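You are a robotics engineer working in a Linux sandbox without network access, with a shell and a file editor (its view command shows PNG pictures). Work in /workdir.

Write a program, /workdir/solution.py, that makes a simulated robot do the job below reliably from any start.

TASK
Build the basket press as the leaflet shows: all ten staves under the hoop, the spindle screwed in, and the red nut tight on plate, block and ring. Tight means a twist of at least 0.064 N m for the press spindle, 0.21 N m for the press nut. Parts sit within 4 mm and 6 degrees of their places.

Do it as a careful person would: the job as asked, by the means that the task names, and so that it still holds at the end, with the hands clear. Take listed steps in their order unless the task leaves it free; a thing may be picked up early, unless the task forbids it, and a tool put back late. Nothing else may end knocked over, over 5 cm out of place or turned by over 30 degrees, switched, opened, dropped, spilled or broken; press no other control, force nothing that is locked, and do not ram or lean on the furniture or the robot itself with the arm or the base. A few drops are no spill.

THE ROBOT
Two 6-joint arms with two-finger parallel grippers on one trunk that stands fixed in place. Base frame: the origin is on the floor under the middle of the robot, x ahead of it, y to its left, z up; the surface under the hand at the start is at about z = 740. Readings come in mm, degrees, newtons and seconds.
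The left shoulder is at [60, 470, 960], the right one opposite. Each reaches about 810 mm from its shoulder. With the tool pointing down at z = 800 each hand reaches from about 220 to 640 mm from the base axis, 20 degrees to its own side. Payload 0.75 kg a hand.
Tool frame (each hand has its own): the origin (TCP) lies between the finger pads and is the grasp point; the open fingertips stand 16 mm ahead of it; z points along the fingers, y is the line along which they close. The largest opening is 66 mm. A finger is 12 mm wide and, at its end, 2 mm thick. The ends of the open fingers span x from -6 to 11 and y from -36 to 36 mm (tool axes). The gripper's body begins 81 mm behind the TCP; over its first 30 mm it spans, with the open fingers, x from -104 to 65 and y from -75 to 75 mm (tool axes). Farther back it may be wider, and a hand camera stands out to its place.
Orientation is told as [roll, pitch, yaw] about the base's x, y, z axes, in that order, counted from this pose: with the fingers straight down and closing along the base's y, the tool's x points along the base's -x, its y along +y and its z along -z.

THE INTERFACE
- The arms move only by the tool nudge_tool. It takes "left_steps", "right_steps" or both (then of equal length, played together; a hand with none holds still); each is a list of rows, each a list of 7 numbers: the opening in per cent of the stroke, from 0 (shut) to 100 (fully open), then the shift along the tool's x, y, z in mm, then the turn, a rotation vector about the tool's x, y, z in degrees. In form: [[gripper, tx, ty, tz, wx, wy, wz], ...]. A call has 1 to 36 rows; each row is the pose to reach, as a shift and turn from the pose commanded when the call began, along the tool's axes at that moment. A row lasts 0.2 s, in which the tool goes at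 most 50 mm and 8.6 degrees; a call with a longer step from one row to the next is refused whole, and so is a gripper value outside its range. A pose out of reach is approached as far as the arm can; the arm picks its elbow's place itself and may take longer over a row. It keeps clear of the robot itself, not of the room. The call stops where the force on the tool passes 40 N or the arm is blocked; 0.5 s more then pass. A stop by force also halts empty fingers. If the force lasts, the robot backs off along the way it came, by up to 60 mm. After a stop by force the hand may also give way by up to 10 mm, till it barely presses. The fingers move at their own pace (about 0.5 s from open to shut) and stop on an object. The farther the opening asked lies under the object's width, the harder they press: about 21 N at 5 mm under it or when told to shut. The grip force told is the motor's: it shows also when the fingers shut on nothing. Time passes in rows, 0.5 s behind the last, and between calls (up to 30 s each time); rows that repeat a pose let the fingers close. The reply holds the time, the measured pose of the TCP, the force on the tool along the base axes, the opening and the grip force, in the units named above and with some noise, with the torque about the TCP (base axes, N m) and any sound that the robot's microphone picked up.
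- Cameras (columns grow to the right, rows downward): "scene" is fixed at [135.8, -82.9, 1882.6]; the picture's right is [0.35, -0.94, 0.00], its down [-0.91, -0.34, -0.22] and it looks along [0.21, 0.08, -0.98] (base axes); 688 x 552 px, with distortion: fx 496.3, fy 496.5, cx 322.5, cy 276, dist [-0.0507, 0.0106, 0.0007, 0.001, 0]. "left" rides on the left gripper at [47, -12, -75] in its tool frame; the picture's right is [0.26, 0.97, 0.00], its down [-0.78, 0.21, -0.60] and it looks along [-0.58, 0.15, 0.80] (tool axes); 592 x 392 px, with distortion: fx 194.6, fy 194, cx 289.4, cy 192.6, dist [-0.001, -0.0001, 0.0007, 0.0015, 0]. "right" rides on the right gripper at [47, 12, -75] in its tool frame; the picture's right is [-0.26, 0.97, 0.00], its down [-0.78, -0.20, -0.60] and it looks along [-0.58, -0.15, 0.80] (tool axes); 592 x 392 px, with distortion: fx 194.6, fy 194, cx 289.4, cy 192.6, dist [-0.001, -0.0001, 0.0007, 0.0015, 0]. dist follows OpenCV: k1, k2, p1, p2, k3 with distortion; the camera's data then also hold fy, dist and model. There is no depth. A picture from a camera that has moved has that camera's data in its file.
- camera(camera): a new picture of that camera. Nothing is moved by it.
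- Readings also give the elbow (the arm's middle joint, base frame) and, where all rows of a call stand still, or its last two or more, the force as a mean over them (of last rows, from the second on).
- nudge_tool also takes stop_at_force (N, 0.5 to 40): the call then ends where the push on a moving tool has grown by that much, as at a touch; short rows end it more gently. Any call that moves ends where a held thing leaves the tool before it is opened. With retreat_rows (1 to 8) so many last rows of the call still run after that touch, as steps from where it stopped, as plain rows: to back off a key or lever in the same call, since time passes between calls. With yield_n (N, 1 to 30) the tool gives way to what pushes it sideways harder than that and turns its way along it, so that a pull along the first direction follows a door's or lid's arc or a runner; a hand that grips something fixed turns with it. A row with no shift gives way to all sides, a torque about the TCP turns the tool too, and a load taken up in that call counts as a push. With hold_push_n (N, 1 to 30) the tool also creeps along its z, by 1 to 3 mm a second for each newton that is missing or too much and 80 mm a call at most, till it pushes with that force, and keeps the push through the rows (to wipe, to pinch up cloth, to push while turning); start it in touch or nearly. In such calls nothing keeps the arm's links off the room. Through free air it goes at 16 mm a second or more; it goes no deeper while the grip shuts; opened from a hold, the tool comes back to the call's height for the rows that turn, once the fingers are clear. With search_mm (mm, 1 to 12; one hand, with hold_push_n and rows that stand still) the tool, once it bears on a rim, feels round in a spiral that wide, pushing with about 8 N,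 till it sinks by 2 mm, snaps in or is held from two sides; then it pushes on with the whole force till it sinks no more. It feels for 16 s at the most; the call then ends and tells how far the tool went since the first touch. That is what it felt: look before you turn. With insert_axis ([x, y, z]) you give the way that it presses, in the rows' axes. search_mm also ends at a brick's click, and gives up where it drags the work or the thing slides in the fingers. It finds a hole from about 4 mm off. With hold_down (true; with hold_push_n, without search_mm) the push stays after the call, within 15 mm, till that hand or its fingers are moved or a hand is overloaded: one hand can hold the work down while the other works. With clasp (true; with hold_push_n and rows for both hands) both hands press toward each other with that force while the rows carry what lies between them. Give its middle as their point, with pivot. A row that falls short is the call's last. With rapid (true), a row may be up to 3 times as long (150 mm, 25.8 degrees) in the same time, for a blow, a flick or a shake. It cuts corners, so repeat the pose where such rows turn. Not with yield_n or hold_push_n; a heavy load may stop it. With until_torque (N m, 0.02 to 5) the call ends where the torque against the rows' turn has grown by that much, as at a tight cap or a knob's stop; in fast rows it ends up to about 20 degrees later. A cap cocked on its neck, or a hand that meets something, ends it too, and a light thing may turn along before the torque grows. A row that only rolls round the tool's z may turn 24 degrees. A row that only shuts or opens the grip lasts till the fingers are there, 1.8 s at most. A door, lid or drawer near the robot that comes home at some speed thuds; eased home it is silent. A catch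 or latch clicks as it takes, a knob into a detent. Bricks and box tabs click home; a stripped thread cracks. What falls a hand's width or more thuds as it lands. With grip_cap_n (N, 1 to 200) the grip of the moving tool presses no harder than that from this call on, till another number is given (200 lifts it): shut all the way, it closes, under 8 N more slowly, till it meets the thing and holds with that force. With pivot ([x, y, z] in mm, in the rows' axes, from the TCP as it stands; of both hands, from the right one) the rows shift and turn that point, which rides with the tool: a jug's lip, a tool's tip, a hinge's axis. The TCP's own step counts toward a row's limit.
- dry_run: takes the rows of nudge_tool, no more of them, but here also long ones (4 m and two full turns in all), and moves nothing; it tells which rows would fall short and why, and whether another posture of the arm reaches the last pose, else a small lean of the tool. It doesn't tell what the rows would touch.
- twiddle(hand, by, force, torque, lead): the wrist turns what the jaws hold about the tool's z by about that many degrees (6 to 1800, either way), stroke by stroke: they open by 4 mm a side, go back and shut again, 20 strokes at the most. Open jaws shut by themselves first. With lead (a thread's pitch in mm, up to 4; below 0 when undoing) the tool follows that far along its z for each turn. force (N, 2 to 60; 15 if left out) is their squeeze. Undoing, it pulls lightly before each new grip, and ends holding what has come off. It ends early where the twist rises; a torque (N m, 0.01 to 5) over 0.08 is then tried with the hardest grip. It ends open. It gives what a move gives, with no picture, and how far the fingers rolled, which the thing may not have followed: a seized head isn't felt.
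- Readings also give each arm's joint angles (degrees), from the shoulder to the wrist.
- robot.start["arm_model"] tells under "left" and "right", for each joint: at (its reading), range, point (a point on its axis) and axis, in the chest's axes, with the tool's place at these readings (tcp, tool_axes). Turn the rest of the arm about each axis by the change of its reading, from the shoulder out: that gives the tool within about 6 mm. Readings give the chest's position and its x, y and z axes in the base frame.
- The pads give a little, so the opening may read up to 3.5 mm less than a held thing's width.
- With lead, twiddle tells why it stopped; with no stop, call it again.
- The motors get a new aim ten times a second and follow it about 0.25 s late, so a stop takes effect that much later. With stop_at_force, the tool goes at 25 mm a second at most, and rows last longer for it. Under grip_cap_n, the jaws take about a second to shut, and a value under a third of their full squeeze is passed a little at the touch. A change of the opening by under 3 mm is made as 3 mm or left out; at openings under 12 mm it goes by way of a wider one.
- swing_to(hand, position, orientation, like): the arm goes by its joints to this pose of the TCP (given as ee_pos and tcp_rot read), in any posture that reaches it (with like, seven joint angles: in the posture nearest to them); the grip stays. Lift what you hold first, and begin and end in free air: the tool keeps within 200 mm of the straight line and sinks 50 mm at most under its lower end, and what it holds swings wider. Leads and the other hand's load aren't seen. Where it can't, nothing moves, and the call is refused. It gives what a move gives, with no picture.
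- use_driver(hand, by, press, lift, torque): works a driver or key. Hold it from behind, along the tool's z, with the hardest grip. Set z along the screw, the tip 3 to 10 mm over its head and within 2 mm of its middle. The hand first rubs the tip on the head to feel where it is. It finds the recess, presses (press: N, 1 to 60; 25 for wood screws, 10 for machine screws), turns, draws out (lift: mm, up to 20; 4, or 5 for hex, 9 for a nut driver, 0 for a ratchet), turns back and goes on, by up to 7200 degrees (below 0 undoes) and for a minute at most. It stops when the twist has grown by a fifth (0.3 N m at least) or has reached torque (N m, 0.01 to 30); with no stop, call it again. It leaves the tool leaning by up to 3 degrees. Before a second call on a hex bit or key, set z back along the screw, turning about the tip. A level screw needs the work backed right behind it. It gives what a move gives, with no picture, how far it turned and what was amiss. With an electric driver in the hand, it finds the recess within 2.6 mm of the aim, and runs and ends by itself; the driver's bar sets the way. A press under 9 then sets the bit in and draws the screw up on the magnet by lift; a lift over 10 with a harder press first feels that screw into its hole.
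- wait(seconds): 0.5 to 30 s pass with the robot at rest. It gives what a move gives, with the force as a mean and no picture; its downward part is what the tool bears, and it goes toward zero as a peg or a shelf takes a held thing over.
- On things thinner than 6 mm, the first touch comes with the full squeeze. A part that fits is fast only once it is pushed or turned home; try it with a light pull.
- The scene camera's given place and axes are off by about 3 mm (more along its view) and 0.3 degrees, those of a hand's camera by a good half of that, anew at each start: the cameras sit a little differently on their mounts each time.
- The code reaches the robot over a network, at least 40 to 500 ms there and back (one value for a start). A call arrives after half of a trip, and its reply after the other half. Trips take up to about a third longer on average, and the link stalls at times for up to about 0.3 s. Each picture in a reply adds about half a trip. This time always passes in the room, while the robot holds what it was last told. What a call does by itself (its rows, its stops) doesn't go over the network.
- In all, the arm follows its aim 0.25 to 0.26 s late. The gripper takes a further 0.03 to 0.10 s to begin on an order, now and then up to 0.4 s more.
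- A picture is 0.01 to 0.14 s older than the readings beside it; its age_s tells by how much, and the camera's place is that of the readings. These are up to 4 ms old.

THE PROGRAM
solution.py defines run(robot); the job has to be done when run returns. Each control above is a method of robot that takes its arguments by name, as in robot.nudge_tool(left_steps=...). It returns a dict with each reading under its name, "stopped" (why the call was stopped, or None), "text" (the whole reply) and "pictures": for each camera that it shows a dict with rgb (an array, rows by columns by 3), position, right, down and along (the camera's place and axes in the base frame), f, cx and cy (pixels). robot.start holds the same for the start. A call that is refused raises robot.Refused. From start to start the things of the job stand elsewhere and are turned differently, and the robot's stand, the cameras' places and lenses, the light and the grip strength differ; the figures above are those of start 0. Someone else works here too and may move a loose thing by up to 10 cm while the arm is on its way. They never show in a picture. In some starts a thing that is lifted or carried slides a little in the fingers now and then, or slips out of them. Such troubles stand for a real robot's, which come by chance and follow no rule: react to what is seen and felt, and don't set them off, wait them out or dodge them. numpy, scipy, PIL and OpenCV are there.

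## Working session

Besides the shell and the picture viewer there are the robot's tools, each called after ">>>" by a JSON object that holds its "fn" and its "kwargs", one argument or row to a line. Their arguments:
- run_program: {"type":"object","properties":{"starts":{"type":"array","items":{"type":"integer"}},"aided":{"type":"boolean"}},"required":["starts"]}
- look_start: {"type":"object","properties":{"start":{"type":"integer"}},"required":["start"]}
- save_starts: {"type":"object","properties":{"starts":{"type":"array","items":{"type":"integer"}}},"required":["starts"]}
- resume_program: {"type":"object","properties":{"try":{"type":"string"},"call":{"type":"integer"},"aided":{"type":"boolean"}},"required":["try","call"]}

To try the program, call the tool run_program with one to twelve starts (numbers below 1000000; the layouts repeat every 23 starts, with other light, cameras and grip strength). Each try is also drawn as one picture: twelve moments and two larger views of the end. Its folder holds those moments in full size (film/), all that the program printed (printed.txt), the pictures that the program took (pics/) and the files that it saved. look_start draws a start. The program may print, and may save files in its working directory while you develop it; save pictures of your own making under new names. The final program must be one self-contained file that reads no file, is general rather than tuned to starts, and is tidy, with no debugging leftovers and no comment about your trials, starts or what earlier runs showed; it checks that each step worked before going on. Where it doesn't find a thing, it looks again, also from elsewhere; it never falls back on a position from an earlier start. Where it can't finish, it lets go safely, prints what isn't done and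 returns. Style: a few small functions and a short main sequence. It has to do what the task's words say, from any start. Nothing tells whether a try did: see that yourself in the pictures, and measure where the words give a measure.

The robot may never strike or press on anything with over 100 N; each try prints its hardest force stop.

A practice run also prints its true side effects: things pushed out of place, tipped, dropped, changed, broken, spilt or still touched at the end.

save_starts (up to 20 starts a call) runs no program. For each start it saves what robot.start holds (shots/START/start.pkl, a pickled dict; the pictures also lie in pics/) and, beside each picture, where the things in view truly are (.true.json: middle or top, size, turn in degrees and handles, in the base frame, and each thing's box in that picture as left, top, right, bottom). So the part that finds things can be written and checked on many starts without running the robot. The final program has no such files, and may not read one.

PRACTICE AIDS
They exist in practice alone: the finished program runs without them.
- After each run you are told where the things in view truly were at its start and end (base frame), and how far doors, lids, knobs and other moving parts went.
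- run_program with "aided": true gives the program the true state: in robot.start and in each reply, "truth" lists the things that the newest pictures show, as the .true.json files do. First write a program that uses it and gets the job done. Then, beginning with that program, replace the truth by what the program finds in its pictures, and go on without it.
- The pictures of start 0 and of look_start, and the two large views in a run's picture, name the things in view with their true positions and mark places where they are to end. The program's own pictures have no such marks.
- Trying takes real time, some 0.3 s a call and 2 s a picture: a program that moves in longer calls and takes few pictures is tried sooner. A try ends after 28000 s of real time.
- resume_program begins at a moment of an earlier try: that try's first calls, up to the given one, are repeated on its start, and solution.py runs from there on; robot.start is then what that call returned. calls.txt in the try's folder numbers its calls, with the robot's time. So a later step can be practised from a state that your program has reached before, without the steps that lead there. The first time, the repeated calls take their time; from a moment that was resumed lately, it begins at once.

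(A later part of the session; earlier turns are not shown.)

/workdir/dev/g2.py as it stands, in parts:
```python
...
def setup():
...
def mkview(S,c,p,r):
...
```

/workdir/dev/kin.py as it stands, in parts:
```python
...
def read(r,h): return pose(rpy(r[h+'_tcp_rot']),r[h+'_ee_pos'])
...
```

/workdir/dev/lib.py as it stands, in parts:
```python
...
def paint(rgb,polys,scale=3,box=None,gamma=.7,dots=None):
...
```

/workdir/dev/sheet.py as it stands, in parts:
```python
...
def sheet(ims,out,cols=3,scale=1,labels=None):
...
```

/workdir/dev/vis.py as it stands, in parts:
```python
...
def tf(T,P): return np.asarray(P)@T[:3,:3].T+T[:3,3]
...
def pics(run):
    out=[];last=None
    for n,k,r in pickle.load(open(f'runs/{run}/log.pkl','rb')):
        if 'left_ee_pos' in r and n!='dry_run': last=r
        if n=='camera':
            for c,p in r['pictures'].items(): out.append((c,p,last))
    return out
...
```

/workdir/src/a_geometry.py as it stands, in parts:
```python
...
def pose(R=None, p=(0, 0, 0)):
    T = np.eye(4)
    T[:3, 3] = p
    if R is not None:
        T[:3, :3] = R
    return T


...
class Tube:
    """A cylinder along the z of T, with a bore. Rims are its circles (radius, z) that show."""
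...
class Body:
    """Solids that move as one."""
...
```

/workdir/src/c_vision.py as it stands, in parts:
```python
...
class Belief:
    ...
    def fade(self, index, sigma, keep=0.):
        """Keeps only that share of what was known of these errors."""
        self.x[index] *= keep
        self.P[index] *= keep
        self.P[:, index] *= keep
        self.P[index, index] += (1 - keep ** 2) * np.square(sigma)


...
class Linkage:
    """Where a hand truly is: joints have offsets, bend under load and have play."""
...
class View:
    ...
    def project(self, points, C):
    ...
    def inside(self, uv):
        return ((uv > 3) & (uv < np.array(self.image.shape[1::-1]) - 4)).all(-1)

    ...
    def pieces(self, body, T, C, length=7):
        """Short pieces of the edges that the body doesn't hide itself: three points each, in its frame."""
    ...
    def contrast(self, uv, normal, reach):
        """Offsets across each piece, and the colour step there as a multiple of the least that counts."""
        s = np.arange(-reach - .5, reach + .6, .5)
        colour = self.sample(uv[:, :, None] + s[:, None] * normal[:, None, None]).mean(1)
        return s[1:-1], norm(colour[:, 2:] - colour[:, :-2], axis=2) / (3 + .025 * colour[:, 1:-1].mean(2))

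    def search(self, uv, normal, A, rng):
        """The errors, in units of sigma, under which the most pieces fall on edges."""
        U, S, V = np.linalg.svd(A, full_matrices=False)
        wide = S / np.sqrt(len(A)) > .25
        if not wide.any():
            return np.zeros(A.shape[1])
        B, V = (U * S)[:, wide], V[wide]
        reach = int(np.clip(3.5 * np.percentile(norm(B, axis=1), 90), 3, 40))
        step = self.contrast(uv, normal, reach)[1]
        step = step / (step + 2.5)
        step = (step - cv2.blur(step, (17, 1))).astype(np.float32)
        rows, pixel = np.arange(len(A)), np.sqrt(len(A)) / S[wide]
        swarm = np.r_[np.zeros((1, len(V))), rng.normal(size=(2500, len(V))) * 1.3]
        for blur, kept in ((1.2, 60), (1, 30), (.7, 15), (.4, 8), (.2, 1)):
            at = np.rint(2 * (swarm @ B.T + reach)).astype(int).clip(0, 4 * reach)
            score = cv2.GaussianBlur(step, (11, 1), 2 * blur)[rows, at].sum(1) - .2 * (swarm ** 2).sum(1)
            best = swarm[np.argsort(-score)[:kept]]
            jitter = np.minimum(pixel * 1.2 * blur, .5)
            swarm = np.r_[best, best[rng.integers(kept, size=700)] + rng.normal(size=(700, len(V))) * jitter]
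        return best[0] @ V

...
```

```bash
cd /workdir && cat dev/lib.py dev/g2.py dev/ctl2.py dev/ctl.py dev/vis.py dev/g1.py; cat solution.py
```

```text
import glob,sys,pickle,json
for f in sorted(glob.glob('/workdir/src/*.py')): exec(compile(open(f).read(),f,'exec'),globals())
np.set_printoptions(suppress=True,linewidth=200,precision=2)
from sheet import sheet
def paint(rgb,polys,scale=3,box=None,gamma=.7,dots=None):
    im=((rgb/255.)**gamma*255).astype(np.uint8);x0,y0,x1,y1=box or (0,0,im.shape[1],im.shape[0])
    im=cv2.resize(im[y0:y1,x0:x1],None,fx=scale,fy=scale,interpolation=cv2.INTER_CUBIC)
    f=lambda uv:(((np.clip(uv,-3000,3000)-[x0,y0]+.5)*scale-.5)*16).astype(np.int32)
    for c,ls in polys:
        for uv in ls: cv2.polylines(im,[f(uv)],False,c,1,cv2.LINE_AA,4)
    for c,ps in dots or []:
        for p in f(np.array(ps).reshape(-1,2)): cv2.circle(im,(int(p[0]),int(p[1])),14,c,-1,cv2.LINE_AA,4)
    return im
from lib import *
import vis,kin,time
def setup():
    B=Belief();W={}
    L={h:Linkage(B,h,np.array([0,0,1.5,0,1.,0])) for h in SHOULDER};cam={}
    r=pickle.load(open('shots/0/start.pkl','rb'))
    for h in L: cam[h]=Frame(B);cam[h].put(inv(kin.read(r,h))@camera_pose(r['pictures'][h]),[1,1,1,.12,.12,.12],L[h])
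    cam['scene']=Frame(B);cam['scene'].put(camera_pose(r['pictures']['scene']),[2.5,2.5,5,.25,.25,.25])
    def add(n,kind,T,s,parent=None): W[n]=Thing(B,kind);W[n].put(T,s,parent)
    st=lambda xy,yaw:[xy,xy,.2,.1,.1,yaw]
    add('base','base',flat(545,42,740),st(3,2))
    add('rack','rack',flat(443,256,740,radians(-91)),st(.4,.3))
    for i,S in enumerate(SLOTS): add(f's{i}','stave',S,[.3,.3,.1,.1,.2,.3],W['rack'])
    for k,x,y,a in (('hoop',598,-126,0),('plate',739,-366,0),('block',306,-347,0),('ring',333,-151,0),('nut',407,50,139),('holder',482,-315,-93)): add(k,k,flat(x,y,740,radians(a)),st(.35,.5))
    add('spindle','spindle',flat(0,0,6),[.2,.2,.1,.1,.1,.1],W['holder'])
    return B,W,L,cam
def mkview(S,c,p,r):
    B,W,L,cam=S
    for h in L:
        q=kin.qof(r,h)
        if h==c: q=ik(h,camera_pose(p)@inv(cam[h].pivot),q)
        L[h].note(q)
    def occ():
        out=[(t.body,t.pose(),t) for t in W.values()]
        for h in L:
            ab=arm_bodies(h,L[h].q,r[h+'_gripper_width'],L[h].pose());out+=[(b,T,L[h]) for b,T in (ab[:1] if h==c else ab)]
        return out
    return View(p,cam[c],occ)
def fitpic(v,scale=2,box=None,fits=()):
    dots=[]
    for f in fits: dots+=[((0,255,0),f.uv[f.found]),((255,0,255),f.uv[~f.found])]
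    return paint(v.picture['rgb'],[],scale,box,.7,dots)
if __name__=='__main__':
    S=setup();B,W,L,cam=S;ims=[];lab=[]
    for run in ('005_start0','006_start0','008_start0'):
      for i,(c,p,r) in enumerate(vis.pics(run)):
        v=mkview(S,c,p,r);t=time.time();a=v.fit([W['base']]);fits=[v.last] if a is not None else []
        if a is not None: print(run,i,c,'base %.2f n=%d z=%.1f'%(a,v.last.count,v.last.surprise),W['base'].pose()[:3,3],'%.2fs'%(time.time()-t))
        a=v.fit([W[f's{i}'] for i in range(10)])
        if a is not None: print('      staves %.2f n=%d z=%.1f'%(a,v.last.count,v.last.surprise));fits.append(v.last)
        ims.append(fitpic(v,1.5,(100,0,500,260),fits));lab.append(i)
    for h in L: print(np.degrees(B.x[L[h].index]),B.x[cam[h].index][:3])
    sheet(ims[:24:2],'view/a.png',3,1,lab[:24:2]);pickle.dump((B.x,B.P),open('dev/B0.pkl','wb'))
from ctl import *
def sag(h,q):
    mid=np.radians(load(h,q)*[0,.79,.52,4.3,3.3,8])
    return mid,np.radians([.16,.27,.38,.18,.3,.18])+[0,.5*abs(mid[1]),0,0,0,0]
class Arm2(Arm):
    def send(s,Ts,**k):
        q0=s.q;c0=s.c
        for i in range(0,len(Ts),36):
            A=inv(s.C);rows=[]
            for T in Ts[i:i+36]:
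                d=A@T;rows.append([s.g,*d[:3,3].tolist(),*Rot.from_matrix(d[:3,:3]).as_rotvec(degrees=True).round(6).tolist()]);s.c=ik(s.h,T,s.c)
            r=s.link.call('nudge_tool',**{s.h+'_steps':rows},**k);s.C=T
            if r['stopped']: print('STOPPED',r['stopped'])
        return r
    def swing(s,q):
        mid,band=sag(s.h,q);d=np.sign(q-s.q);s.c=q-mid+d*band;s.C=T=fk(s.h,s.c)
        s.link.call('swing_to',hand=s.h,position=T[:3,3].tolist(),orientation=to_rpy(T[:3,:3]).tolist(),like=np.insert(np.degrees(s.c*SG[s.h]),2,0).tolist())
        s.u=np.clip(s.c+mid-s.q,-band,band)
    def follow(s,path):
        prev=q0=s.q;Ts=[];u=s.u
        for q in path:
            mid,band=sag(s.h,q);d=q-prev;u=np.clip(u+10*d,-band,band);Ts.append(fk(s.h,q-mid+u));prev=q
        s.send(Ts);s.u=np.where(np.abs(s.q-q0)>.008,u,np.clip(s.c+mid-s.q,-band,band))
    def slide(s,point,goals,wz=.3,gain=1.):
        q0=s.q;P=fk(s.h,q0)[:3]@np.r_[point,1];J=jac(s.h,q0,P)[:3];A=np.linalg.inv(jac(s.h,s.c))[:,:3];band=sag(s.h,q0)[1]
        u=s.u;Ts=[];C=s.C;c0=s.c;rng=np.random.default_rng(0);dq=np.zeros(6)
        for g in goals:
            want=(g-P)*gain-J@dq;best=want.copy()
            for spread in (6,3,1.5,.7,.3,.1):
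                X=np.r_[[best,0*best],best+rng.normal(size=(300,3))*spread];v=X@A.T+u;move=v-np.clip(v,-band,band)
                cost=(((move@J.T-want)*[1,1,wz])**2).sum(1)+.002*((X-want)**2).sum(1);i=cost.argmin();best=X[i]
            dq+=move[i];u=np.clip(v[i],-band,band);C=pose(C[:3,:3],C[:3,3]+best);Ts.append(C)
        s.send(Ts);real=s.q-q0
        s.u=np.clip(s.u+s.c-c0-real,-band,band)
        s.u=np.where((np.abs(real)>.0015)&(real*(s.c-c0)>0),np.sign(real)*band,s.u)
        return fk(s.h,s.q)[:3]@np.r_[point,1]-goals[-1]
    def grip(s,mm,rows=4,**k):
        s.g=float(np.clip(mm/.66,0,100));return s.send([s.C]*rows,**k)
import pickle,time
from kin import *
AX=[2,1,1,2,1,2]
def jac(h,q,p=None):
    fr=frames(h,q);p=fr[-1][:3,3] if p is None else p
    return np.array([np.r_[np.cross(f[:3,a],p-f[:3,3]),f[:3,a]] for f,a in zip(fr,AX)]).T
def load(h,q):
    fr=frames(h,q);t=np.zeros(6)
    for n,p,m in ((2,fr[2][:3,3],.87),(4,fr[4][:3,3],1.73),(6,fr[5][:3,3]-21*fr[5][:3,0],1.)):
        for j in range(n): t[j]+=m*np.cross(p-fr[j][:3,3],[0,0,-1])@fr[j][:3,AX[j]]/1000
    return t
def droop(h,q,s):
    mid=load(h,q)*[0,.79,.52,4.3,3.3,8]
    return np.radians(mid-s*(np.array([.15,.27,.5,.22,.33,.18])+[0,.5*abs(mid[1]),0,0,0,0]))
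class Link:
    def __init__(s,robot): s.robot=robot;s.r=robot.start;s.log=[('start',{},robot.start)]
    def call(s,name,**k):
        r=getattr(s.robot,name)(**k);s.log.append((name,k,r))
        if 'left_ee_pos' in r and name!='dry_run': s.r=r
        return r
    def pic(s,c): return s.call('camera',camera=c)['pictures'][c]
    def save(s): pickle.dump(s.log,open('log.pkl','wb'))
class Arm:
    def __init__(s,link,h):
        s.link=link;s.h=h;s.g=100;s.bias=np.zeros((2,6));s.dir=np.zeros(6);s.c=None
    @property
    def q(s):
        q=qof(s.link.r,s.h);T=read(s.link.r,s.h);J=jac(s.h,q);F=fk(s.h,q)
        e=np.r_[T[:3,3]-F[:3,3],Rot.from_matrix(T[:3,:3]@F[:3,:3].T).as_rotvec()];w=1/np.r_[[.08]*3,[6e-4]*3]
        A=J*w[:,None];return q+np.linalg.solve(A.T@A+np.eye(6)/6e-4**2,A.T@(e*w))
    @property
    def width(s): return s.link.r[s.h+'_gripper_width']
    def edge(s,q,d): return droop(s.h,q,d)+np.where(d>0,s.bias[0],s.bias[1])
    def swing(s,q):
        d=np.sign(q-s.q);c=q-s.edge(q,d);T=fk(s.h,c)
        r=s.link.call('swing_to',hand=s.h,position=T[:3,3].tolist(),orientation=to_rpy(T[:3,:3]).tolist(),like=np.insert(np.degrees(c*SG[s.h]),2,0).tolist())
        s.c=c;s.dir=d;return r
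    def send(s,cs,**k):
        for i in range(0,len(cs),36):
            A=inv(fk(s.h,s.c));rows=[]
            for c in cs[i:i+36]:
                d=A@fk(s.h,c);rows.append([s.g,*d[:3,3].tolist(),*Rot.from_matrix(d[:3,:3]).as_rotvec(degrees=True).tolist()])
            r=s.link.call('nudge_tool',**{s.h+'_steps':rows},**k);s.c=c
            if r['stopped']: print('STOPPED',r['stopped']);s.c=s.q-droop(s.h,s.q,0*c);break
        return r
    def follow(s,path,learn=.8,dead=2e-4,**k):
        prev=s.q;c=s.c.copy();cs=[];moved=np.zeros(6,bool)
        for q in path:
            go=np.abs(q-prev)>dead;s.dir=np.where(go,np.sign(q-prev),s.dir);moved|=go
            c=np.where(go,q-s.edge(q,s.dir),c);prev=np.where(go,q,prev);cs.append(c)
        r=s.send(cs,**k)
        e=np.clip(s.q-prev,-.005,.005)*moved*learn;s.bias[0]+=e*(s.dir>0);s.bias[1]+=e*(s.dir<0)
        return r
    def settle(s,q,tol=.4,n=6,verbose=False):
        for i in range(n):
            J=jac(s.h,q);e=J@(q-s.q);size=max(np.linalg.norm(e[:3]),100*np.linalg.norm(e[3:]))
            if verbose: print('   settle',i,e[:3].round(2),np.degrees(q-s.q).round(2))
            if size<tol: break
            s.follow([q],dead=np.array([3e-4,3e-4,4e-4,15e-4,10e-4,20e-4]))
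        return size
    def line(s,T,step=20,**k):
        q=s.q;A=fk(s.h,q);w=Rot.from_matrix(A[:3,:3].T@T[:3,:3]).as_rotvec();d=T[:3,3]-A[:3,3]
        n=int(max(1,np.ceil(np.linalg.norm(d)/step),np.ceil(np.degrees(np.linalg.norm(w))/5)));path=[]
        for i in range(1,n+1): q=ik(s.h,pose(A[:3,:3]@rv(w*i/n),A[:3,3]+d*i/n),q);path.append(q)
        s.follow(path,**k);return q
    def go(s,T):
        q=ik(s.h,T,s.q)
        if q is None: print('unreachable');return None
        s.swing(q);return q
    def grip(s,mm,rows=4,**k):
        s.g=float(np.clip(mm/.66,0,100));return s.send([s.c]*rows,**k)
import numpy as np,cv2,pickle
from kin import *
from scipy.ndimage import map_coordinates
def project(p,q):
    "camera-frame points -> pixels"
    z=np.maximum(q[...,2],1e-3);x=q[...,0]/z;y=q[...,1]/z;k1,k2,p1,p2,k3=p['dist'];r=np.minimum(x*x+y*y,9);f=1+k1*r+k2*r*r
    return np.stack([p['f']*(x*f+2*p1*x*y+p2*(r+2*x*x))+p['cx'],p['fy']*(y*f+p1*(r+2*y*y)+2*p2*x*y)+p['cy']],-1)
def rays(p,uv):
    K=np.array([[p['f'],0,p['cx']],[0,p['fy'],p['cy']],[0,0,1]])
    n=cv2.undistortPoints(np.array(uv,float).reshape(-1,1,2),K,np.array(p['dist'],float))[:,0]
    return np.c_[n,np.ones(len(n))]
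def tf(T,P): return np.asarray(P)@T[:3,:3].T+T[:3,3]
def twist(x): return pose(rv(x[3:]),x[:3])
def rectify(p,C,z,half=110,res=.25,centre=(0,0)):
    "C camera pose in object frame"
    X,Y=np.meshgrid(np.arange(half,-half,-res)+centre[0],np.arange(half,-half,-res)+centre[1],indexing='ij')
    uv=project(p,tf(inv(C),np.stack([X,Y,0*X+z],-1))).astype(np.float32)
    return cv2.remap(p['rgb'],uv[...,0],uv[...,1],cv2.INTER_CUBIC)
def pics(run):
    out=[];last=None
    for n,k,r in pickle.load(open(f'runs/{run}/log.pkl','rb')):
        if 'left_ee_pos' in r and n!='dry_run': last=r
        if n=='camera':
            for c,p in r['pictures'].items(): out.append((c,p,last))
    return out
def draw(p,pts,scale=3,box=None,gamma=.7,cols=None):
    im=((p['rgb']/255.)**gamma*255).astype(np.uint8);x0,y0,x1,y1=box or (0,0,im.shape[1],im.shape[0])
    im=cv2.resize(im[y0:y1,x0:x1],None,fx=scale,fy=scale,interpolation=cv2.INTER_CUBIC)
    for k,uv in enumerate(pts):
        c=(cols or [(0,255,0),(0,255,255),(255,0,255),(255,255,0),(0,80,255)])[k%5]
        for u,v in uv:
            if abs(u)<3000 and abs(v)<3000: cv2.circle(im,(int(((u-x0+.5)*scale-.5)*16),int(((v-y0+.5)*scale-.5)*16)),12,c,-1,cv2.LINE_AA,4)
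    return im

FINGER=np.array([(0,0,17),(11,0,17),(0,3,17),(11,3,17),(22,14,-36),(-25,6,-58),(-25,26,-58),(28,5,-50),(28,25,-50),(24,5,-70),(24,26,-70),(-25,5,-70),(-25,26,-70)],float)
def finger_mask(p,M,width):
    m=np.zeros(p['rgb'].shape[:2],np.uint8)
    for s in (1,-1):
        V=(FINGER+[0,width/2,0])*[1,s,1]
        for part in (V[:7],V[5:]):
            uv=project(p,tf(inv(M),part));cv2.fillConvexPoly(m,cv2.convexHull(np.clip(uv,-3000,3000).astype(np.int32)),1)
    return cv2.dilate(m,np.ones((9,9),np.uint8))>0
def seg(a,b,n,margin=.12):
    a,b=np.array(a,float),np.array(b,float);s=np.linspace(margin,1-margin,n)[:,None]
    return np.c_[a+s*(b-a),np.tile((b-a)/np.linalg.norm(b-a),(n,1))]
def circ(r,z,n):
    a=np.arange(n)*2*np.pi/n
    return np.c_[r*np.cos(a),r*np.sin(a),0*a+z,-np.sin(a),np.cos(a),0*a]
def turned(E,a): R=rz(a);return np.c_[E[:,:3]@R.T,E[:,3:6]@R.T]
def hits(solid,eye,P,pad=0.):
    T,half,bore=solid;Ti=inv(T);o=tf(Ti,eye);d=tf(Ti,P)-o;d=np.where(np.abs(d)<1e-9,1e-9,d);h=np.array(half,float)+pad
    a=(-h-o)/d;b=(h-o)/d;lo=np.minimum(a,b);hi=np.maximum(a,b)
    if bore is None: return np.maximum(lo.max(1),0)<np.minimum(hi.min(1),1)
    A=(d[:,:2]**2).sum(1);B=d[:,:2]@o[:2];disc=B*B-A*(o[:2]@o[:2]-h[0]**2);s=np.sqrt(np.maximum(disc,0))
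    t0=np.maximum(np.maximum(lo[:,2],(-B-s)/A),0);t1=np.minimum(np.minimum(hi[:,2],(-B+s)/A),1)
    rad=lambda t:np.linalg.norm(o[:2]+t[:,None]*d[:,:2],axis=1)
    return (disc>0)&(t0<t1)&(np.maximum(rad(t0),rad(t1))>bore-pad)
def prep(p):
    if 'img' not in p: p['img']=cv2.GaussianBlur(p['rgb'].astype(np.float32),(0,0),.6)
    return p['img']
def profiles(p,uv,nrm,reach,step=.5):
    img=prep(p);s=np.arange(-reach-1,reach+1+1e-6,step);tan=nrm[:,::-1]*[1,-1];acc=0
    for k in (-1.2,0,1.2):
        g=(uv[:,None]+s[None,:,None]*nrm[:,None]+k*tan[:,None]).astype(np.float32)
        acc=acc+cv2.remap(img,g[...,0],g[...,1],cv2.INTER_CUBIC,borderMode=cv2.BORDER_REPLICATE)/3
    return s,acc
def normals(p,C,E):
    q=tf(inv(C),E[:,:3]);uv=project(p,q);d=project(p,tf(inv(C),E[:,:3]+.1*E[:,3:6]))-uv
    d/=np.linalg.norm(d,axis=1)[:,None]+1e-12
    return uv,d[:,::-1]*[1,-1],q[:,2]
from lib import *
import vis,kin
P=vis.pics('008_start0')
OFF={'left':radians([.26,0,-.15,-.25,2.23,.25]),'right':radians([.28,.13,-.4,.64,.69,-1.7])}
def cam(c,p,r):
    C=kin.campose(p)
    if c=='scene': return C
    q=kin.qof(r,c);return fk(c,q+OFF[c])@inv(fk(c,q))@C
if __name__=='__main__':
  ims=[]
  for i in (0,2,4,8):
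    c,p,r=P[i];C=cam(c,p,r);q=kin.qof(r,'left')+OFF['left']
    pts=np.vstack([tf(T,b.cloud) for b,T in arm_bodies('left',q,r['left_gripper_width'])[:3]])
    ims.append(paint(p['rgb'],[],4,(200,40,400,270),.45,[((0,255,0),vis.project(p,tf(inv(C),pts)))]))
  sheet(ims,'view/a.png',2)
  for c,p,r in P[:1]+P[10:11]: print(inv(kin.read(r,c))@kin.campose(p),CAMERA[c])
import sys;sys.path.insert(0,'/workdir/dev')
from ctl2 import *
np.set_printoptions(suppress=True,linewidth=200,formatter={'float':lambda x:'%5.2f'%x})
def run(robot):
    b=Link(robot);L=Arm2(b,'left');R=Arm2(b,'right');rng=np.random.default_rng(0);f=open('o.txt','w')
    R.go(pose(tool(0,0),[330,-330,1050]))
    for az,tilt,p in ((-40,45,[600,20,930]),(-10,50,[600,50,930]),(-80,50,[560,-20,930]),(-40,25,[500,60,930]),(-40,60,[640,-60,930]),(0,0,[400,150,940]),(-110,50,[520,20,930]),(20,40,[520,100,930])):
        T=pose(tool(az,tilt),p);up=pose(np.eye(3),[0,0,50])@T
        if L.go(up) is None or ik('left',T) is None: continue
        L.line(T,10);pt=T[:3,:3].T@[0,0,-90];g=np.array(p)+[0,0,-90.]
        print('coarse',az,tilt,np.degrees(L.q).round(),fk('left',L.q)[:3]@np.r_[pt,1]-g,file=f)
        g+=rng.normal(size=3)*[2,2,0]
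        for i in range(4):
            g[2]-=2;P=fk('left',L.q)[:3]@np.r_[pt,1];print('  fine',L.slide(pt,[(P+g)/2,g]),L.u/sag('left',L.q)[1],file=f)
        for i in range(2):
            print('  down',L.slide(pt,[g-[0,0,2*k] for k in (1,2,3)],wz=.5),file=f);g[2]-=6
        print('  rot',Rot.from_matrix(fk('left',L.q)[:3,:3]@T[:3,:3].T).as_rotvec(degrees=True),file=f)
        L.line(up)
    b.save();f.close()
```

View /workdir/start0/pics/000_scene.png

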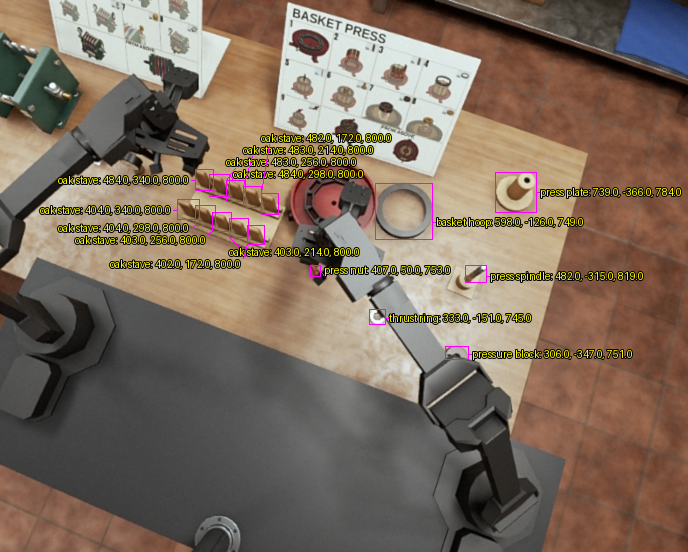

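```bash
cd /workdir && ls runs/008_start0/pics | grep png | tr '\n' ' '; cat dev/sheet.py dev/crop.py dev/tab.py dev/kin.py; python3 dev/tab.py; cat shots/0/pics/*scene.true.json | head -c 3000
```

```text
000_left.png 000_right.png 000_scene.png 067_right.png 068_scene.png 071_right.png 072_scene.png 075_right.png 076_scene.png 079_right.png 080_scene.png 083_right.png 084_scene.png 087_left.png 093_right.png 095_right.png 099_right.png 101_right.png 105_right.png 107_right.png 111_right.png 113_right.png 117_right.png 119_right.png 123_right.png 125_right.png 138_right.png 140_right.png 142_right.png 143_scene.png 145_right.png 147_left.png 150_left.png 151_scene.png import sys,glob,numpy as np,cv2
from PIL import Image
def sheet(ims,out,cols=3,scale=1,labels=None):
    ims=[np.ascontiguousarray(i) for i in ims]
    if scale!=1: ims=[cv2.resize(i,None,fx=scale,fy=scale,interpolation=cv2.INTER_CUBIC if scale>1 else cv2.INTER_AREA) for i in ims]
    H=max(i.shape[0] for i in ims);W=max(i.shape[1] for i in ims);rows=-(-len(ims)//cols)
    S=np.zeros((rows*H,cols*W,3),np.uint8)
    for k,i in enumerate(ims):
        i=i.copy()
        if labels: cv2.putText(i,str(labels[k]),(4,16),0,.55,(0,255,0),2)
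        S[k//cols*H:k//cols*H+i.shape[0],k%cols*W:k%cols*W+i.shape[1]]=i
    Image.fromarray(S).save(out)
if __name__=='__main__':
    fs=sys.argv[3:]
    sheet([np.array(Image.open(f).convert('RGB')) for f in fs],'view/a.png',int(sys.argv[1]),float(sys.argv[2]),[f.split('/')[-1][:-4] for f in fs])
import sys,numpy as np,cv2
from PIL import Image
from sheet import sheet
# usage: crop.py cols size file:x0,y0,x1,y1[:r] ...
cols=int(sys.argv[1]);size=int(sys.argv[2]);ims=[];lab=[]
for a in sys.argv[3:]:
    f,b,*o=a.split(':');x0,y0,x1,y1=map(int,b.split(','));im=np.array(Image.open(f).convert('RGB'))[y0:y1,x0:x1]
    s=size/max(im.shape[:2]);im=cv2.resize(im,None,fx=s,fy=s,interpolation=cv2.INTER_CUBIC)
    im=((im/255.)**.7*255).astype(np.uint8)
    if o: im=im[::-1,::-1]
    ims.append(im);lab.append(f.split('/')[-1][:-4])
sheet(ims,'view/a.png',cols,1,lab)
import json,numpy as np
for s in range(24):
    T={};st={}
    for c in ['scene','left','right']:
        for t in json.load(open(f'shots/{s}/pics/000_{c}.true.json'))['things']:
            if t['name']=='oak stave': st[tuple(t['centre'])]=t
            else: T[t['name']]=t
    P=np.array(list(st))
    print(s,'rack',len(P),P.mean(0)[:2].round(),list(st.values())[0]['yaw'],' '.join(f"{k.split()[-1]}({v['centre'][0]:.0f},{v['centre'][1]:.0f})" for k,v in sorted(T.items())), 'nutyaw',T.get('press nut',{}).get('yaw'))
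    extra=set(k for v in list(T.values())+list(st.values()) for k in v)-{'name','centre','size','yaw','tilt','foot_top_z','box'}
    if extra: print(extra)
import numpy as np
from scipy.spatial.transform import Rotation as Rot
D=np.diag([-1.,1,-1])
def rv(v): return Rot.from_rotvec(v).as_matrix()
def rx(a): return rv([a,0,0])
def ry(a): return rv([0,a,0])
def rz(a): return rv([0,0,a])
def pose(R,p):
    T=np.eye(4);T[:3,:3]=R;T[:3,3]=p;return T
def inv(T): return pose(T[:3,:3].T,-T[:3,:3].T@T[:3,3])
def rpy(r): return Rot.from_euler('xyz',r,degrees=True).as_matrix()@D
def to_rpy(R): return Rot.from_matrix(R@D).as_euler('xyz',degrees=True)
def read(r,h): return pose(rpy(r[h+'_tcp_rot']),r[h+'_ee_pos'])
def joints(r,h): return np.radians(np.delete(r[h+'_joint angles'],2))
def tool(az,tilt,roll=0):
    "tool leaning by tilt from straight down toward azimuth az (deg)"
    a,t,r=np.radians([az,tilt,roll])
    return rz(a)@ry(-t)@D@rz(r)
def campose(p):
    R=np.array([p['right'],p['down'],p['along']]).T;u,_,v=np.linalg.svd(R)
    return pose(u@v,p['position'])

SH={'left':np.array([60.,470,960]),'right':np.array([60.,-470,960])}
SG={'left':np.array([-1.,1,1,-1,1,-1]),'right':np.ones(6)}
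LO=np.radians([-175,-104,2,-175,-105,-175]);HI=np.radians([175,70,178,175,126,175])
UP=np.array([59.55,0,300]);FORE=300.;HAND=199.75
def qof(r,h): return joints(r,h)*SG[h]
def frames(h,q):
    T=pose(rz(q[0]),SH[h]);out=[T]
    for R,p in ((ry(q[1]),[0,0,0]),(ry(q[2]),UP),(rz(q[3]),[0,0,200]),(ry(q[4]),[0,0,100]),(rz(q[5]),[0,0,105])):
        T=T@pose(R,p);out.append(T)
    out.append(T@pose(np.eye(3),[0,0,HAND-105]))
    return out
def fk(h,q): return frames(h,q)[-1]
def ik(h,T,near=None):
    w=T[:3,3]-HAND*T[:3,2]-SH[h];d=np.linalg.norm(w);L=np.linalg.norm(UP);b=np.arctan2(UP[0],UP[2])
    c=(d*d-L*L-FORE**2)/(2*L*FORE)
    if abs(c)>1: return None
    e=np.arccos(c);q1=np.arctan2(w[1],w[0]);q3=e+b
    q2=np.arctan2(np.hypot(w[0],w[1]),w[2])-np.arctan2(FORE*np.sin(e),L+FORE*np.cos(e))-b
    M=(rz(q1)@ry(q2+q3)).T@T[:3,:3];sols=[]
    for s in (1,-1):
        q5=s*np.arccos(np.clip(M[2,2],-1,1));q4=np.arctan2(s*M[1,2],s*M[0,2]);q6=np.arctan2(s*M[2,1],-s*M[2,0])
        q=np.array([q1,q2,q3,q4,q5,q6])
        if (q>LO).all() and (q<HI).all(): sols.append(q)
    if not sols: return None
    if near is None: return min(sols,key=lambda q:abs(q[3]))
    return min(sols,key=lambda q:np.abs(q-near).sum())
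0 rack 10 [443. 256.] -91.0 hoop(598,-126) nut(407,50) plate(739,-366) spindle(482,-315) block(306,-347) ring(333,-151) nutyaw 139.0
1 rack 10 [538. 333.] -60.0 hoop(346,71) nut(361,287) plate(565,-136) spindle(474,-316) block(615,-381) ring(394,-144) nutyaw 163.0
2 rack 10 [546. 284.] -89.0 hoop(454,-169) nut(361,90) plate(629,-130) spindle(580,-358) block(697,-254) ring(368,-310) nutyaw 173.0
3 rack 10 [556. 261.] -98.0 hoop(366,-120) nut(410,58) plate(562,-127) spindle(558,-245) block(711,-264) ring(491,-375) nutyaw 139.0
4 rack 10 [453. 358.] -88.0 hoop(481,-135) nut(347,102) plate(627,-36) spindle(567,-308) block(459,-299) ring(373,-147) nutyaw -96.0
5 rack 10 [553. 251.] -82.0 hoop(370,-87) nut(714,250) plate(667,-125) spindle(567,-266) block(433,-253) ring(415,-359) nutyaw -60.0
6 rack 10 [584. 326.] -112.0 hoop(363,8) nut(412,213) plate(583,-101) spindle(579,-318) block(434,-311) ring(526,-234) nutyaw -21.0
7 rack 10 [536. 320.] -88.0 hoop(348,-131) nut(347,124) plate(587,-79) spindle(640,-307) block(498,-213) ring(314,-265) nutyaw -109.0
8 rack 10 [545. 186.] -83.0 hoop(394,-242) nut(376,-96) plate(569,-210) spindle(558,-356) block(738,-337) ring(430,-423) nutyaw 8.0
9 rack 10 [584. 323.] -100.0 hoop(317,-43) nut(318,161) plate(577,-118) spindle(682,-234) block(632,-424) ring(525,-259) nutyaw -3.0
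10 rack 10 [538. 364.] -104.0 hoop(433,-112) nut(308,137) plate(603,-6) spindle(525,-250) block(630,-131) ring(620,-286) nutyaw -170.0
11 rack 10 [566. 194.] -92.0 hoop(320,-204) nut(406,108) plate(625,-204) spindle(642,-415) block(468,-286) ring(520,-404) nutyaw -10.0
12 rack 10 [526. 245.] -89.0 hoop(320,-114) nut(368,256) plate(552,-146) spindle(447,-354) block(688,-343) ring(541,-275) nutyaw 110.0
13 rack 10 [572. 302.] -97.0 hoop(396,-144) nut(402,143) plate(587,-142) spindle(514,-343) block(730,-329) ring(409,-326) nutyaw -129.0
14 rack 10 [591. 299.] -80.0 hoop(514,-168) nut(342,221) plate(374,71) spindle(540,-315) block(712,-236) ring(399,-296) nutyaw 178.0
15 rack 10 [582. 164.] -116.0 hoop(395,-466) nut(338,134) plate(372,-26) spindle(589,-408) block(617,-263) ring(539,-328) nutyaw -27.0
16 rack 10 [580. 215.] -84.0 hoop(349,-101) nut(311,94) plate(594,-206) spindle(590,-391) block(392,-308) ring(691,-361) nutyaw -74.0
17 rack 10 [570. 302.] -71.0 hoop(332,24) nut(276,287) plate(533,-107) spindle(593,-274) block(697,-230) ring(385,-218) nutyaw 157.0
18 rack 10 [532. 285.] -109.0 hoop(471,-174) nut(369,7) plate(628,-88) spindle(549,-338) block(651,-329) ring(386,-343) nutyaw 180.0
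19 rack 10 [500. 321.] -96.0 hoop(369,-122) nut(377,52) plate(617,-148) spindle(449,-339) block(583,-320) ring(302,-289) nutyaw 19.0
20 rack 10 [544. 336.] -112.0 hoop(396,-4) nut(362,165) plate(536,-55) spindle(464,-188) block(474,-302) ring(388,-274) nutyaw -104.0
21 rack 10 [442.  54.] -124.0 hoop(318,-372) nut(329,-166) plate(555,-364) spindle(592,-533) block(764,-398) ring(468,-471) nutyaw -36.0
22 rack 10 [564. 312.] -86.0 hoop(466,-164) nut(401,31) plate(645,-46) spindle(644,-189) block(320,-302) ring(533,-416) nutyaw -59.0
23 rack 10 [443. 256.] -91.0 hoop(598,-126) nut(407,50) plate(739,-366) spindle(482,-315) block(306,-347) ring(333,-151) nutyaw 139.0
{"time_s": 0.0, "things": [{"name": "oak stave", "centre": [404.0, 340.0, 800.0], "size": [28.0, 10.0, 100.0], "yaw": -91.0, "tilt": 0, "foot_top_z": [750.0, 850.0], "box": [177, 199, 199, 219]}, {"name": "oak stave", "centre": [404.0, 298.0, 800.0], "size": [28.0, 10.0, 100.0], "yaw": -91.0, "tilt": 0, "foot_top_z": [750.0, 850.0], "box": [195, 205, 215, 225]}, {"name": "oak stave", "centre": [403.0, 256.0, 800.0], "size": [28.0, 10.0, 100.0], "yaw": -91.0, "tilt": 0, "foot_top_z": [750.0, 850.0], "box": [212, 212, 231, 231]}, {"name": "oak stave", "centre": [403.0, 214.0, 800.0], "size": [28.0, 10.0, 100.0], "yaw": -91.0, "tilt": 0, "foot_top_z": [750.0, 850.0], "box": [229, 218, 248, 237]}, {"name": "oak stave", "centre": [402.0, 172.0, 800.0], "size": [28.0, 10.0, 100.0], "yaw": -91.0, "tilt": 0, "foot_top_z": [750.0, 850.0], "box": [247, 225, 264, 244]}, {"name": "oak stave", "centre": [484.0, 340.0, 800.0], "size": [28.0, 10.0, 100.0], "yaw": -91.0, "tilt": 0, "foot_top_z": [750.0, 850.0], "box": [195, 169, 213, 190]}, {"name": "oak stave", "centre": [484.0, 298.0, 800.0], "size": [28.0, 10.0, 100.0], "yaw":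 -91.0, "tilt": 0, "foot_top_z": [750.0, 850.0], "box": [209, 174, 229, 196]}, {"name": "oak stave", "centre": [483.0, 256.0, 800.0], "size": [28.0, 10.0, 100.0], "yaw": -91.0, "tilt": 0, "foot_top_z": [750.0, 850.0], "box": [226, 180, 245, 201]}, {"name": "oak stave", "centre": [483.0, 214.0, 800.0], "size": [28.0, 10.0, 100.0], "yaw": -91.0, "tilt": 0, "foot_top_z": [750.0, 850.0], "box": [243, 186, 261, 207]}, {"name": "oak stave", "centre": [482.0, 172.0, 800.0], "size": [28.0, 10.0, 100.0], "yaw": -91.0, "tilt": 0, "foot_top_z": [750.0, 850.0], "box": [261, 193, 278, 214]}, {"name": "basket hoop", "centre": [598.0, -126.0, 749.0], "size": [138.0, 138.0, 19.0], "yaw": -75.0, "tilt": 0, "foot_top_z": [740.0, 759.0], "box": [375, 183, 432, 239]}, {"name": "press plate", "centre": [739.0, -366.0, 784.0], "size": [92.0, 92.0, 88.0], "yaw": -80.0, "tilt": 0, "foot_top_z": [740.0, 828.0], "box": [495, 172, 536, 212]}, {"name": "pressure block", "centre": [306.0, -347.0, 751.0], "size": [52.0, 52.0, 22.0], "yaw": -99.0, "tilt": 0, "foot_top_z": [740.0, 762.0], "box": [445, 346, 468, 359]}, {"name": "thrust ring", "centre": [333.0, -151.0, 745.0], "size": [36.0, 36.0, 10.0], "yaw": -152.0, "tilt": 0, "foot_top_z": [740.0, 750.0], "box": [369, 309, 385, 324]}, {"name": "press spindle", "centre": [482.0, -315.0, 819.0], "size": [14.0, 14.0, 146.0], "yaw": -93.0, "tilt": 0, "foot_top_z": [746.0, 892.0], "box": [465, 265, 486, 282]}, {"name": "press nut", "centre": [407.0, 50.0, 753.0], "size": [30.0, 106.0, 26.0], "yaw": 139.0, "tilt": 0, "foot_top_z": [740.0, 766.0], "box": [310, 265, 320, 276]}]}
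```

```bash
cd /workdir && P=runs/008_start0/pics; python3 dev/crop.py 4 420 $P/093_right.png:190,20,400,230 $P/095_right.png:190,20,400,230 $P/099_right.png:190,20,400,230 $P/101_right.png:190,20,400,230 $P/105_right.png:190,20,400,230 $P/107_right.png:190,20,400,230 $P/111_right.png:190,20,400,230 $P/113_right.png:190,20,400,230 $P/117_right.png:190,20,400,230 $P/119_right.png:190,20,400,230 $P/123_right.png:190,20,400,230 $P/125_right.png:190,20,400,230
```

```text
(no output)
```

View /workdir/view/a.png

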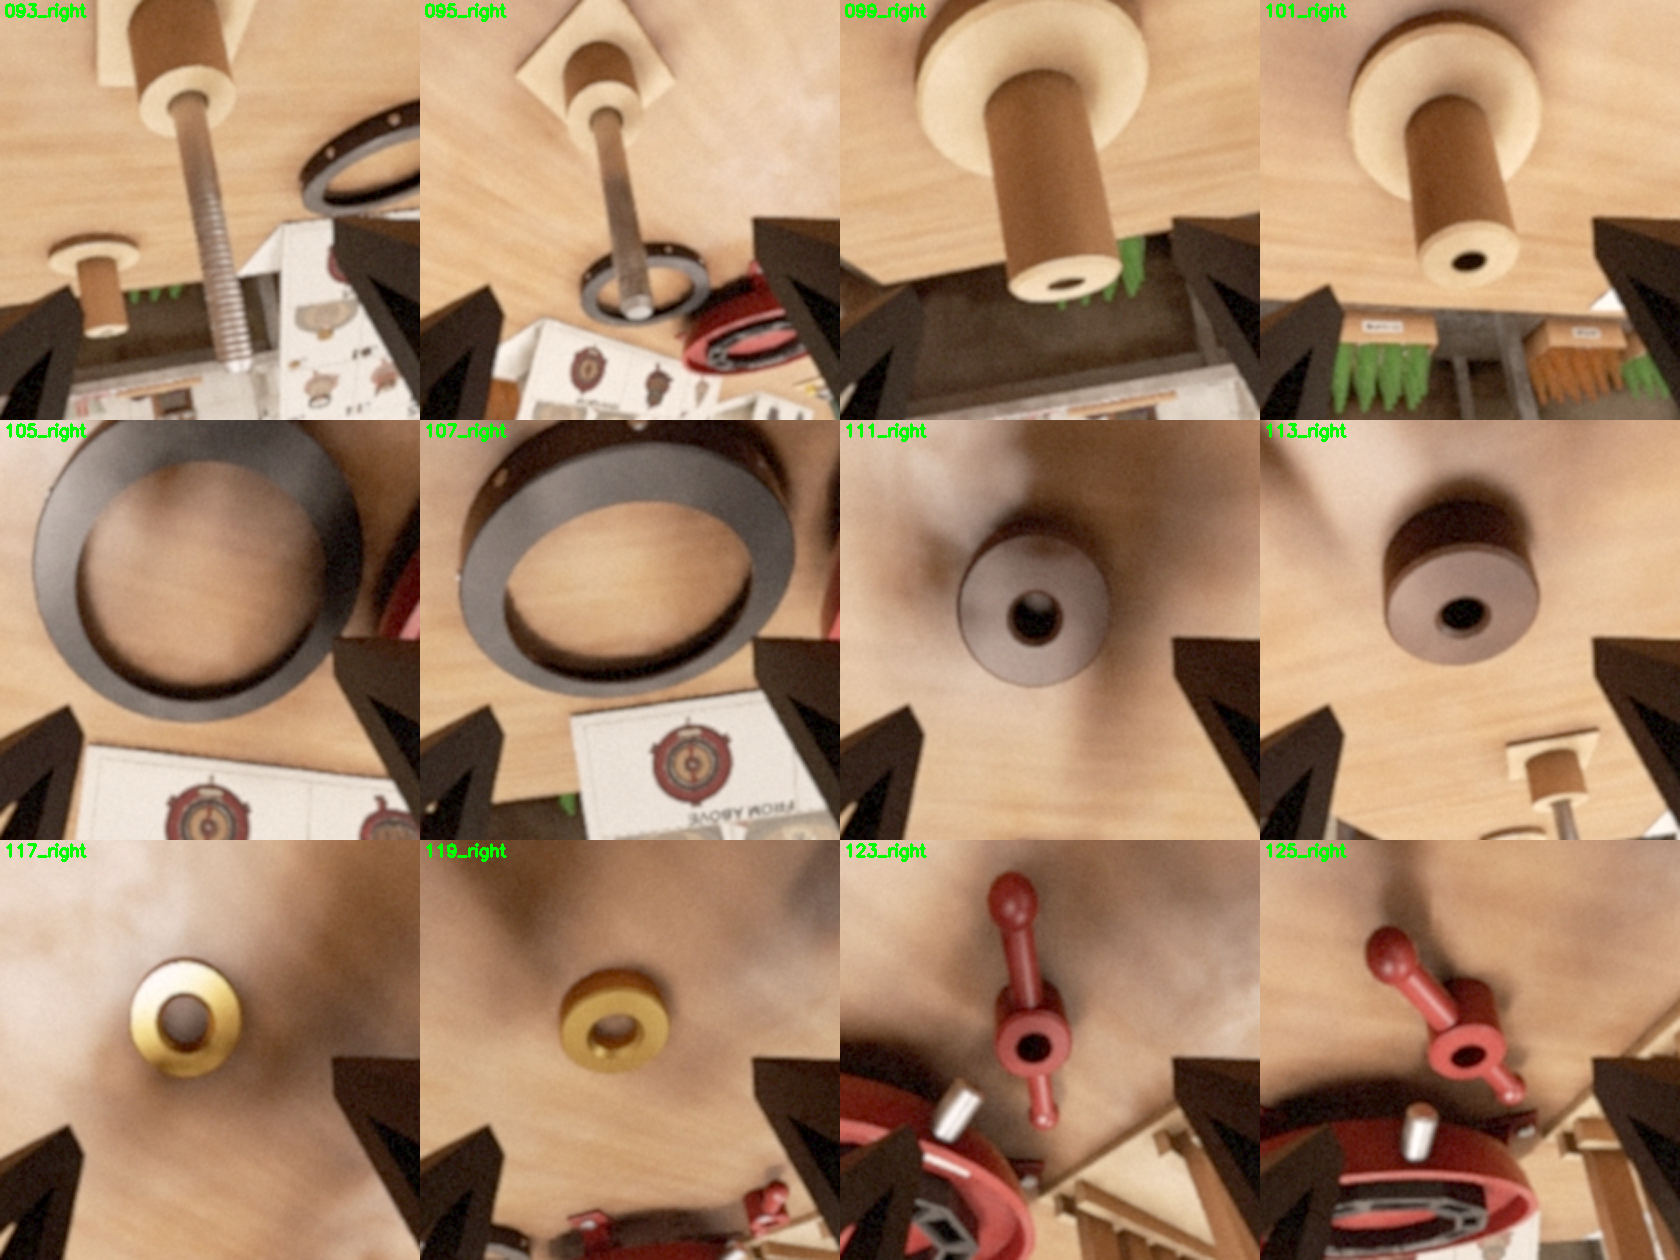

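```bash
cd /workdir && cat > dev/g3.py <<'E'
from g2 import *
import warnings;warnings.simplefilter('error')
S=setup();B,W,L,cam=S
for run in ('005_start0','006_start0','008_start0'):
  for i,(c,p,r) in enumerate(vis.pics(run)):
    v=mkview(S,c,p,r)
    if not np.isfinite(L['left'].q).all() or not np.isfinite(L['right'].q).all(): print('nan q',run,i)
    a=v.fit([W['base']]);print(run,i,c,a,np.isfinite(B.P).all(),np.linalg.eigvalsh(B.P).min(),np.abs(B.P).max())
    a=v.fit([W[f's{i}'] for i in range(10)])
E
python3 dev/g3.py 2>&1 | tail -22
```

```text
008_start0 1 scene 0.7583333333333333 True 5.407192431150244e-09 4.277518842230486
008_start0 2 right None True 5.407192942907708e-09 4.277518842230486
008_start0 3 scene 0.7723577235772358 True 4.394297728971575e-09 4.17843614432035
008_start0 4 right None True 4.394297913777127e-09 4.17843614432035
008_start0 5 scene 0.7886178861788617 True 3.683673157416427e-09 4.088526805433503
008_start0 6 right None True 3.6836732461303727e-09 4.088526805433503
008_start0 7 scene 0.775 True 3.1662918363451986e-09 4.0036730041151065
008_start0 8 right None True 3.1212770344259014e-09 3.979505489318326
Traceback (most recent call last):
  File "/workdir/dev/g3.py", line 9, in <module>
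    a=v.fit([W[f's{i}'] for i in range(10)])
  File "/workdir/src/c_vision.py", line 217, in fit
    z = self.search(uv, normal, H @ root, rng)
  File "/workdir/src/c_vision.py", line 178, in search
    U, S, V = np.linalg.svd(A, full_matrices=False)
              ~~~~~~~~~~~~~^^^^^^^^^^^^^^^^^^^^^^^^
numpy.linalg.LinAlgError: SVD did not converge
```

```bash
cd /workdir && python3 - <<'E'
s=open('src/c_vision.py').read()
old=s[s.index("        U, S, V = np.linalg.svd(A, full_matrices=False)"):s.index("        reach = int(np.clip(3.5")]
new='''        power, V = np.linalg.eigh(A.T @ A / len(A))
        wide = power > .06
        if not wide.any():
            return np.zeros(A.shape[1])
        B, V = A @ V[:, wide], V[:, wide].T
'''
s=s.replace(old,new).replace("np.sqrt(len(A)) / S[wide]","1 / np.sqrt(power[wide])")
open('src/c_vision.py','w').write(s)
E
python3 dev/g3.py 2>&1 | tail -12; python3 dev/g2.py | tail -5
```

```text
008_start0 19 right 0.5357142857142857 True 2.593314600801315e-09 3.90019030539297
008_start0 20 right 0.5585585585585585 True 2.765353296700629e-09 3.898196571153448
008_start0 21 right 0.7448979591836735 True 2.765336329602107e-09 3.8952290764234414
008_start0 22 right 0.5514018691588785 True 2.7653483241186887e-09 3.8856662787998824
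008_start0 23 right 0.4444444444444444 True 2.765350469086506e-09 3.8854815489640244
008_start0 24 right 0.48201438848920863 True 2.7653478633769654e-09 3.8844830513808333
008_start0 25 right 0.45517241379310347 True 2.7653485486956178e-09 3.8838188068339146
008_start0 26 scene 0.8055555555555556 True 2.4251894582621283e-09 3.797586356458161
008_start0 27 right 0.6333333333333333 True 2.20000496096559e-09 3.6021466208290986
008_start0 28 left 0.8064516129032258 True 1.2664590882322675e-09 3.58820693664059
008_start0 29 left 0.6646706586826348 True 1.4575880916371372e-09 3.5875398158080505
008_start0 30 scene 0.7757009345794392 True 2.021769978012107e-09 3.5359445007522146
008_start0 29 left base 0.66 n=111 z=0.9 [543.29  37.44 739.67] 0.05s
008_start0 30 scene base 0.78 n=83 z=0.2 [543.29  37.46 739.67] 0.03s
      staves 0.73 n=22 z=0.3
[ 0.37  0.5  -0.66 -0.23  2.29  0.46 -0.1  -0.09  0.05 -0.81  1.04 -0.16 -0.07  0.09] [-0.11 -0.53  1.64]
[ 0.07  0.71 -1.14  0.42  0.78 -1.61  0.04  0.13 -2.2  -3.57  0.59 -0.    0.1   0.02] [-0.2   1.12  2.69]
```

```bash
cd /workdir && cat > dev/dims.py <<'E'
from g2 import *
from scipy.optimize import minimize
S=setup();B,W,L,cam=S
for run in ('005_start0','006_start0','008_start0'):
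  for i,(c,p,r) in enumerate(vis.pics(run)):
    v=mkview(S,c,p,r);v.fit([W['base']])
P=vis.pics('008_start0')
def lines(v,t):
    C=v.camera.pose();T=t.pose();return list(v.project(tf(T,v.pieces(t.body,T,C,3)),C))
def fitdims(name,make,x0,idx,P=P,box=(190,20,400,230),extra=()):
    t=W[name];x=np.array(x0,float);ims=[]
    for it in range(3):
        t.body=make(*x);data=[]
        for i in idx:
            x_,P_=B.x.copy(),B.P.copy()
            v=mkview(S,*P[i]);B.fade(L[P[i][0]].stray,Linkage.STRAY*2) if P[i][0]!='scene' else 0;s=v.fit([t]+[W[e] for e in extra],0);data.append((v,v.camera.pose(),t.pose()))
            if it==2: ims.append(paint(v.picture['rgb'],[((0,255,0),lines(v,t))],4,box));print('  share',s)
            B.x,B.P=x_,P_
        def score(x):
            b=make(*x);tot=0
            for v,C,T in data:
                uv=v.project(tf(T,v.pieces(b,T,C,4)),C);uv=uv[v.inside(uv[:,1])];n=(uv[:,2]-uv[:,0])[:,::-1]*[1,-1];n/=norm(n,axis=1,keepdims=True)+1e-9
                st=v.contrast(uv,n,0)[1][:,0];tot+=(st/(st+4)).mean()
            return -tot
        if it<2:
          for k in list(range(len(x)))*2:
            ds=np.arange(-3,3.01,.25) if it==0 else np.arange(-1,1.01,.1)
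            sc=[score(x+d*np.eye(len(x))[k]) for d in ds];x[k]+=ds[np.argmin(sc)]
          print(name,x,min(sc))
    return ims
if __name__=='__main__':
    ims=[]
    ims+=fitdims('plate',lambda h,r,b:Body(Tube(46,0,h),Tube(r,h,88,b,rims=[(r,h),(r,88),(b,88)])),[8,18,7],[13,14])
    ims+=fitdims('hoop',lambda r,R,h:Body(Tube(R,0,19,65,rims=[(R,0),(R,19)]),Tube(R,h,19,r,rims=[(r,19)],sides=False)),[51,68,15],[15,16])
    ims+=fitdims('block',lambda b,R:Body(Tube(R,0,22,b)),[8,26],[17,18])
    ims+=fitdims('ring',lambda b,R:Body(Tube(R,0,10,b)),[8,18],[19,20])
    sheet([i[::1] for i in ims],'view/a.png',4,.5)
E
python3 dev/dims.py
```

```text
plate [ 8.5  20.25  7.25] -0.9322887
plate [ 9.8  20.55  6.75] -1.031085
  share 0.7008547008547008
  share 0.7222222222222222
hoop [52.5 68.   9. ] -1.1057388
hoop [52.4 68.1  7. ] -1.1267099
  share 0.8490566037735849
  share 0.8389830508474576
block [ 7.5  25.75] -0.9815029
block [ 8.3  25.55] -1.0181605
  share 0.640625
  share 0.6190476190476191
ring [10.   17.75] -0.9993978
ring [ 9.9  17.75] -1.0255622
  share 0.55
  share 0.7407407407407407
```

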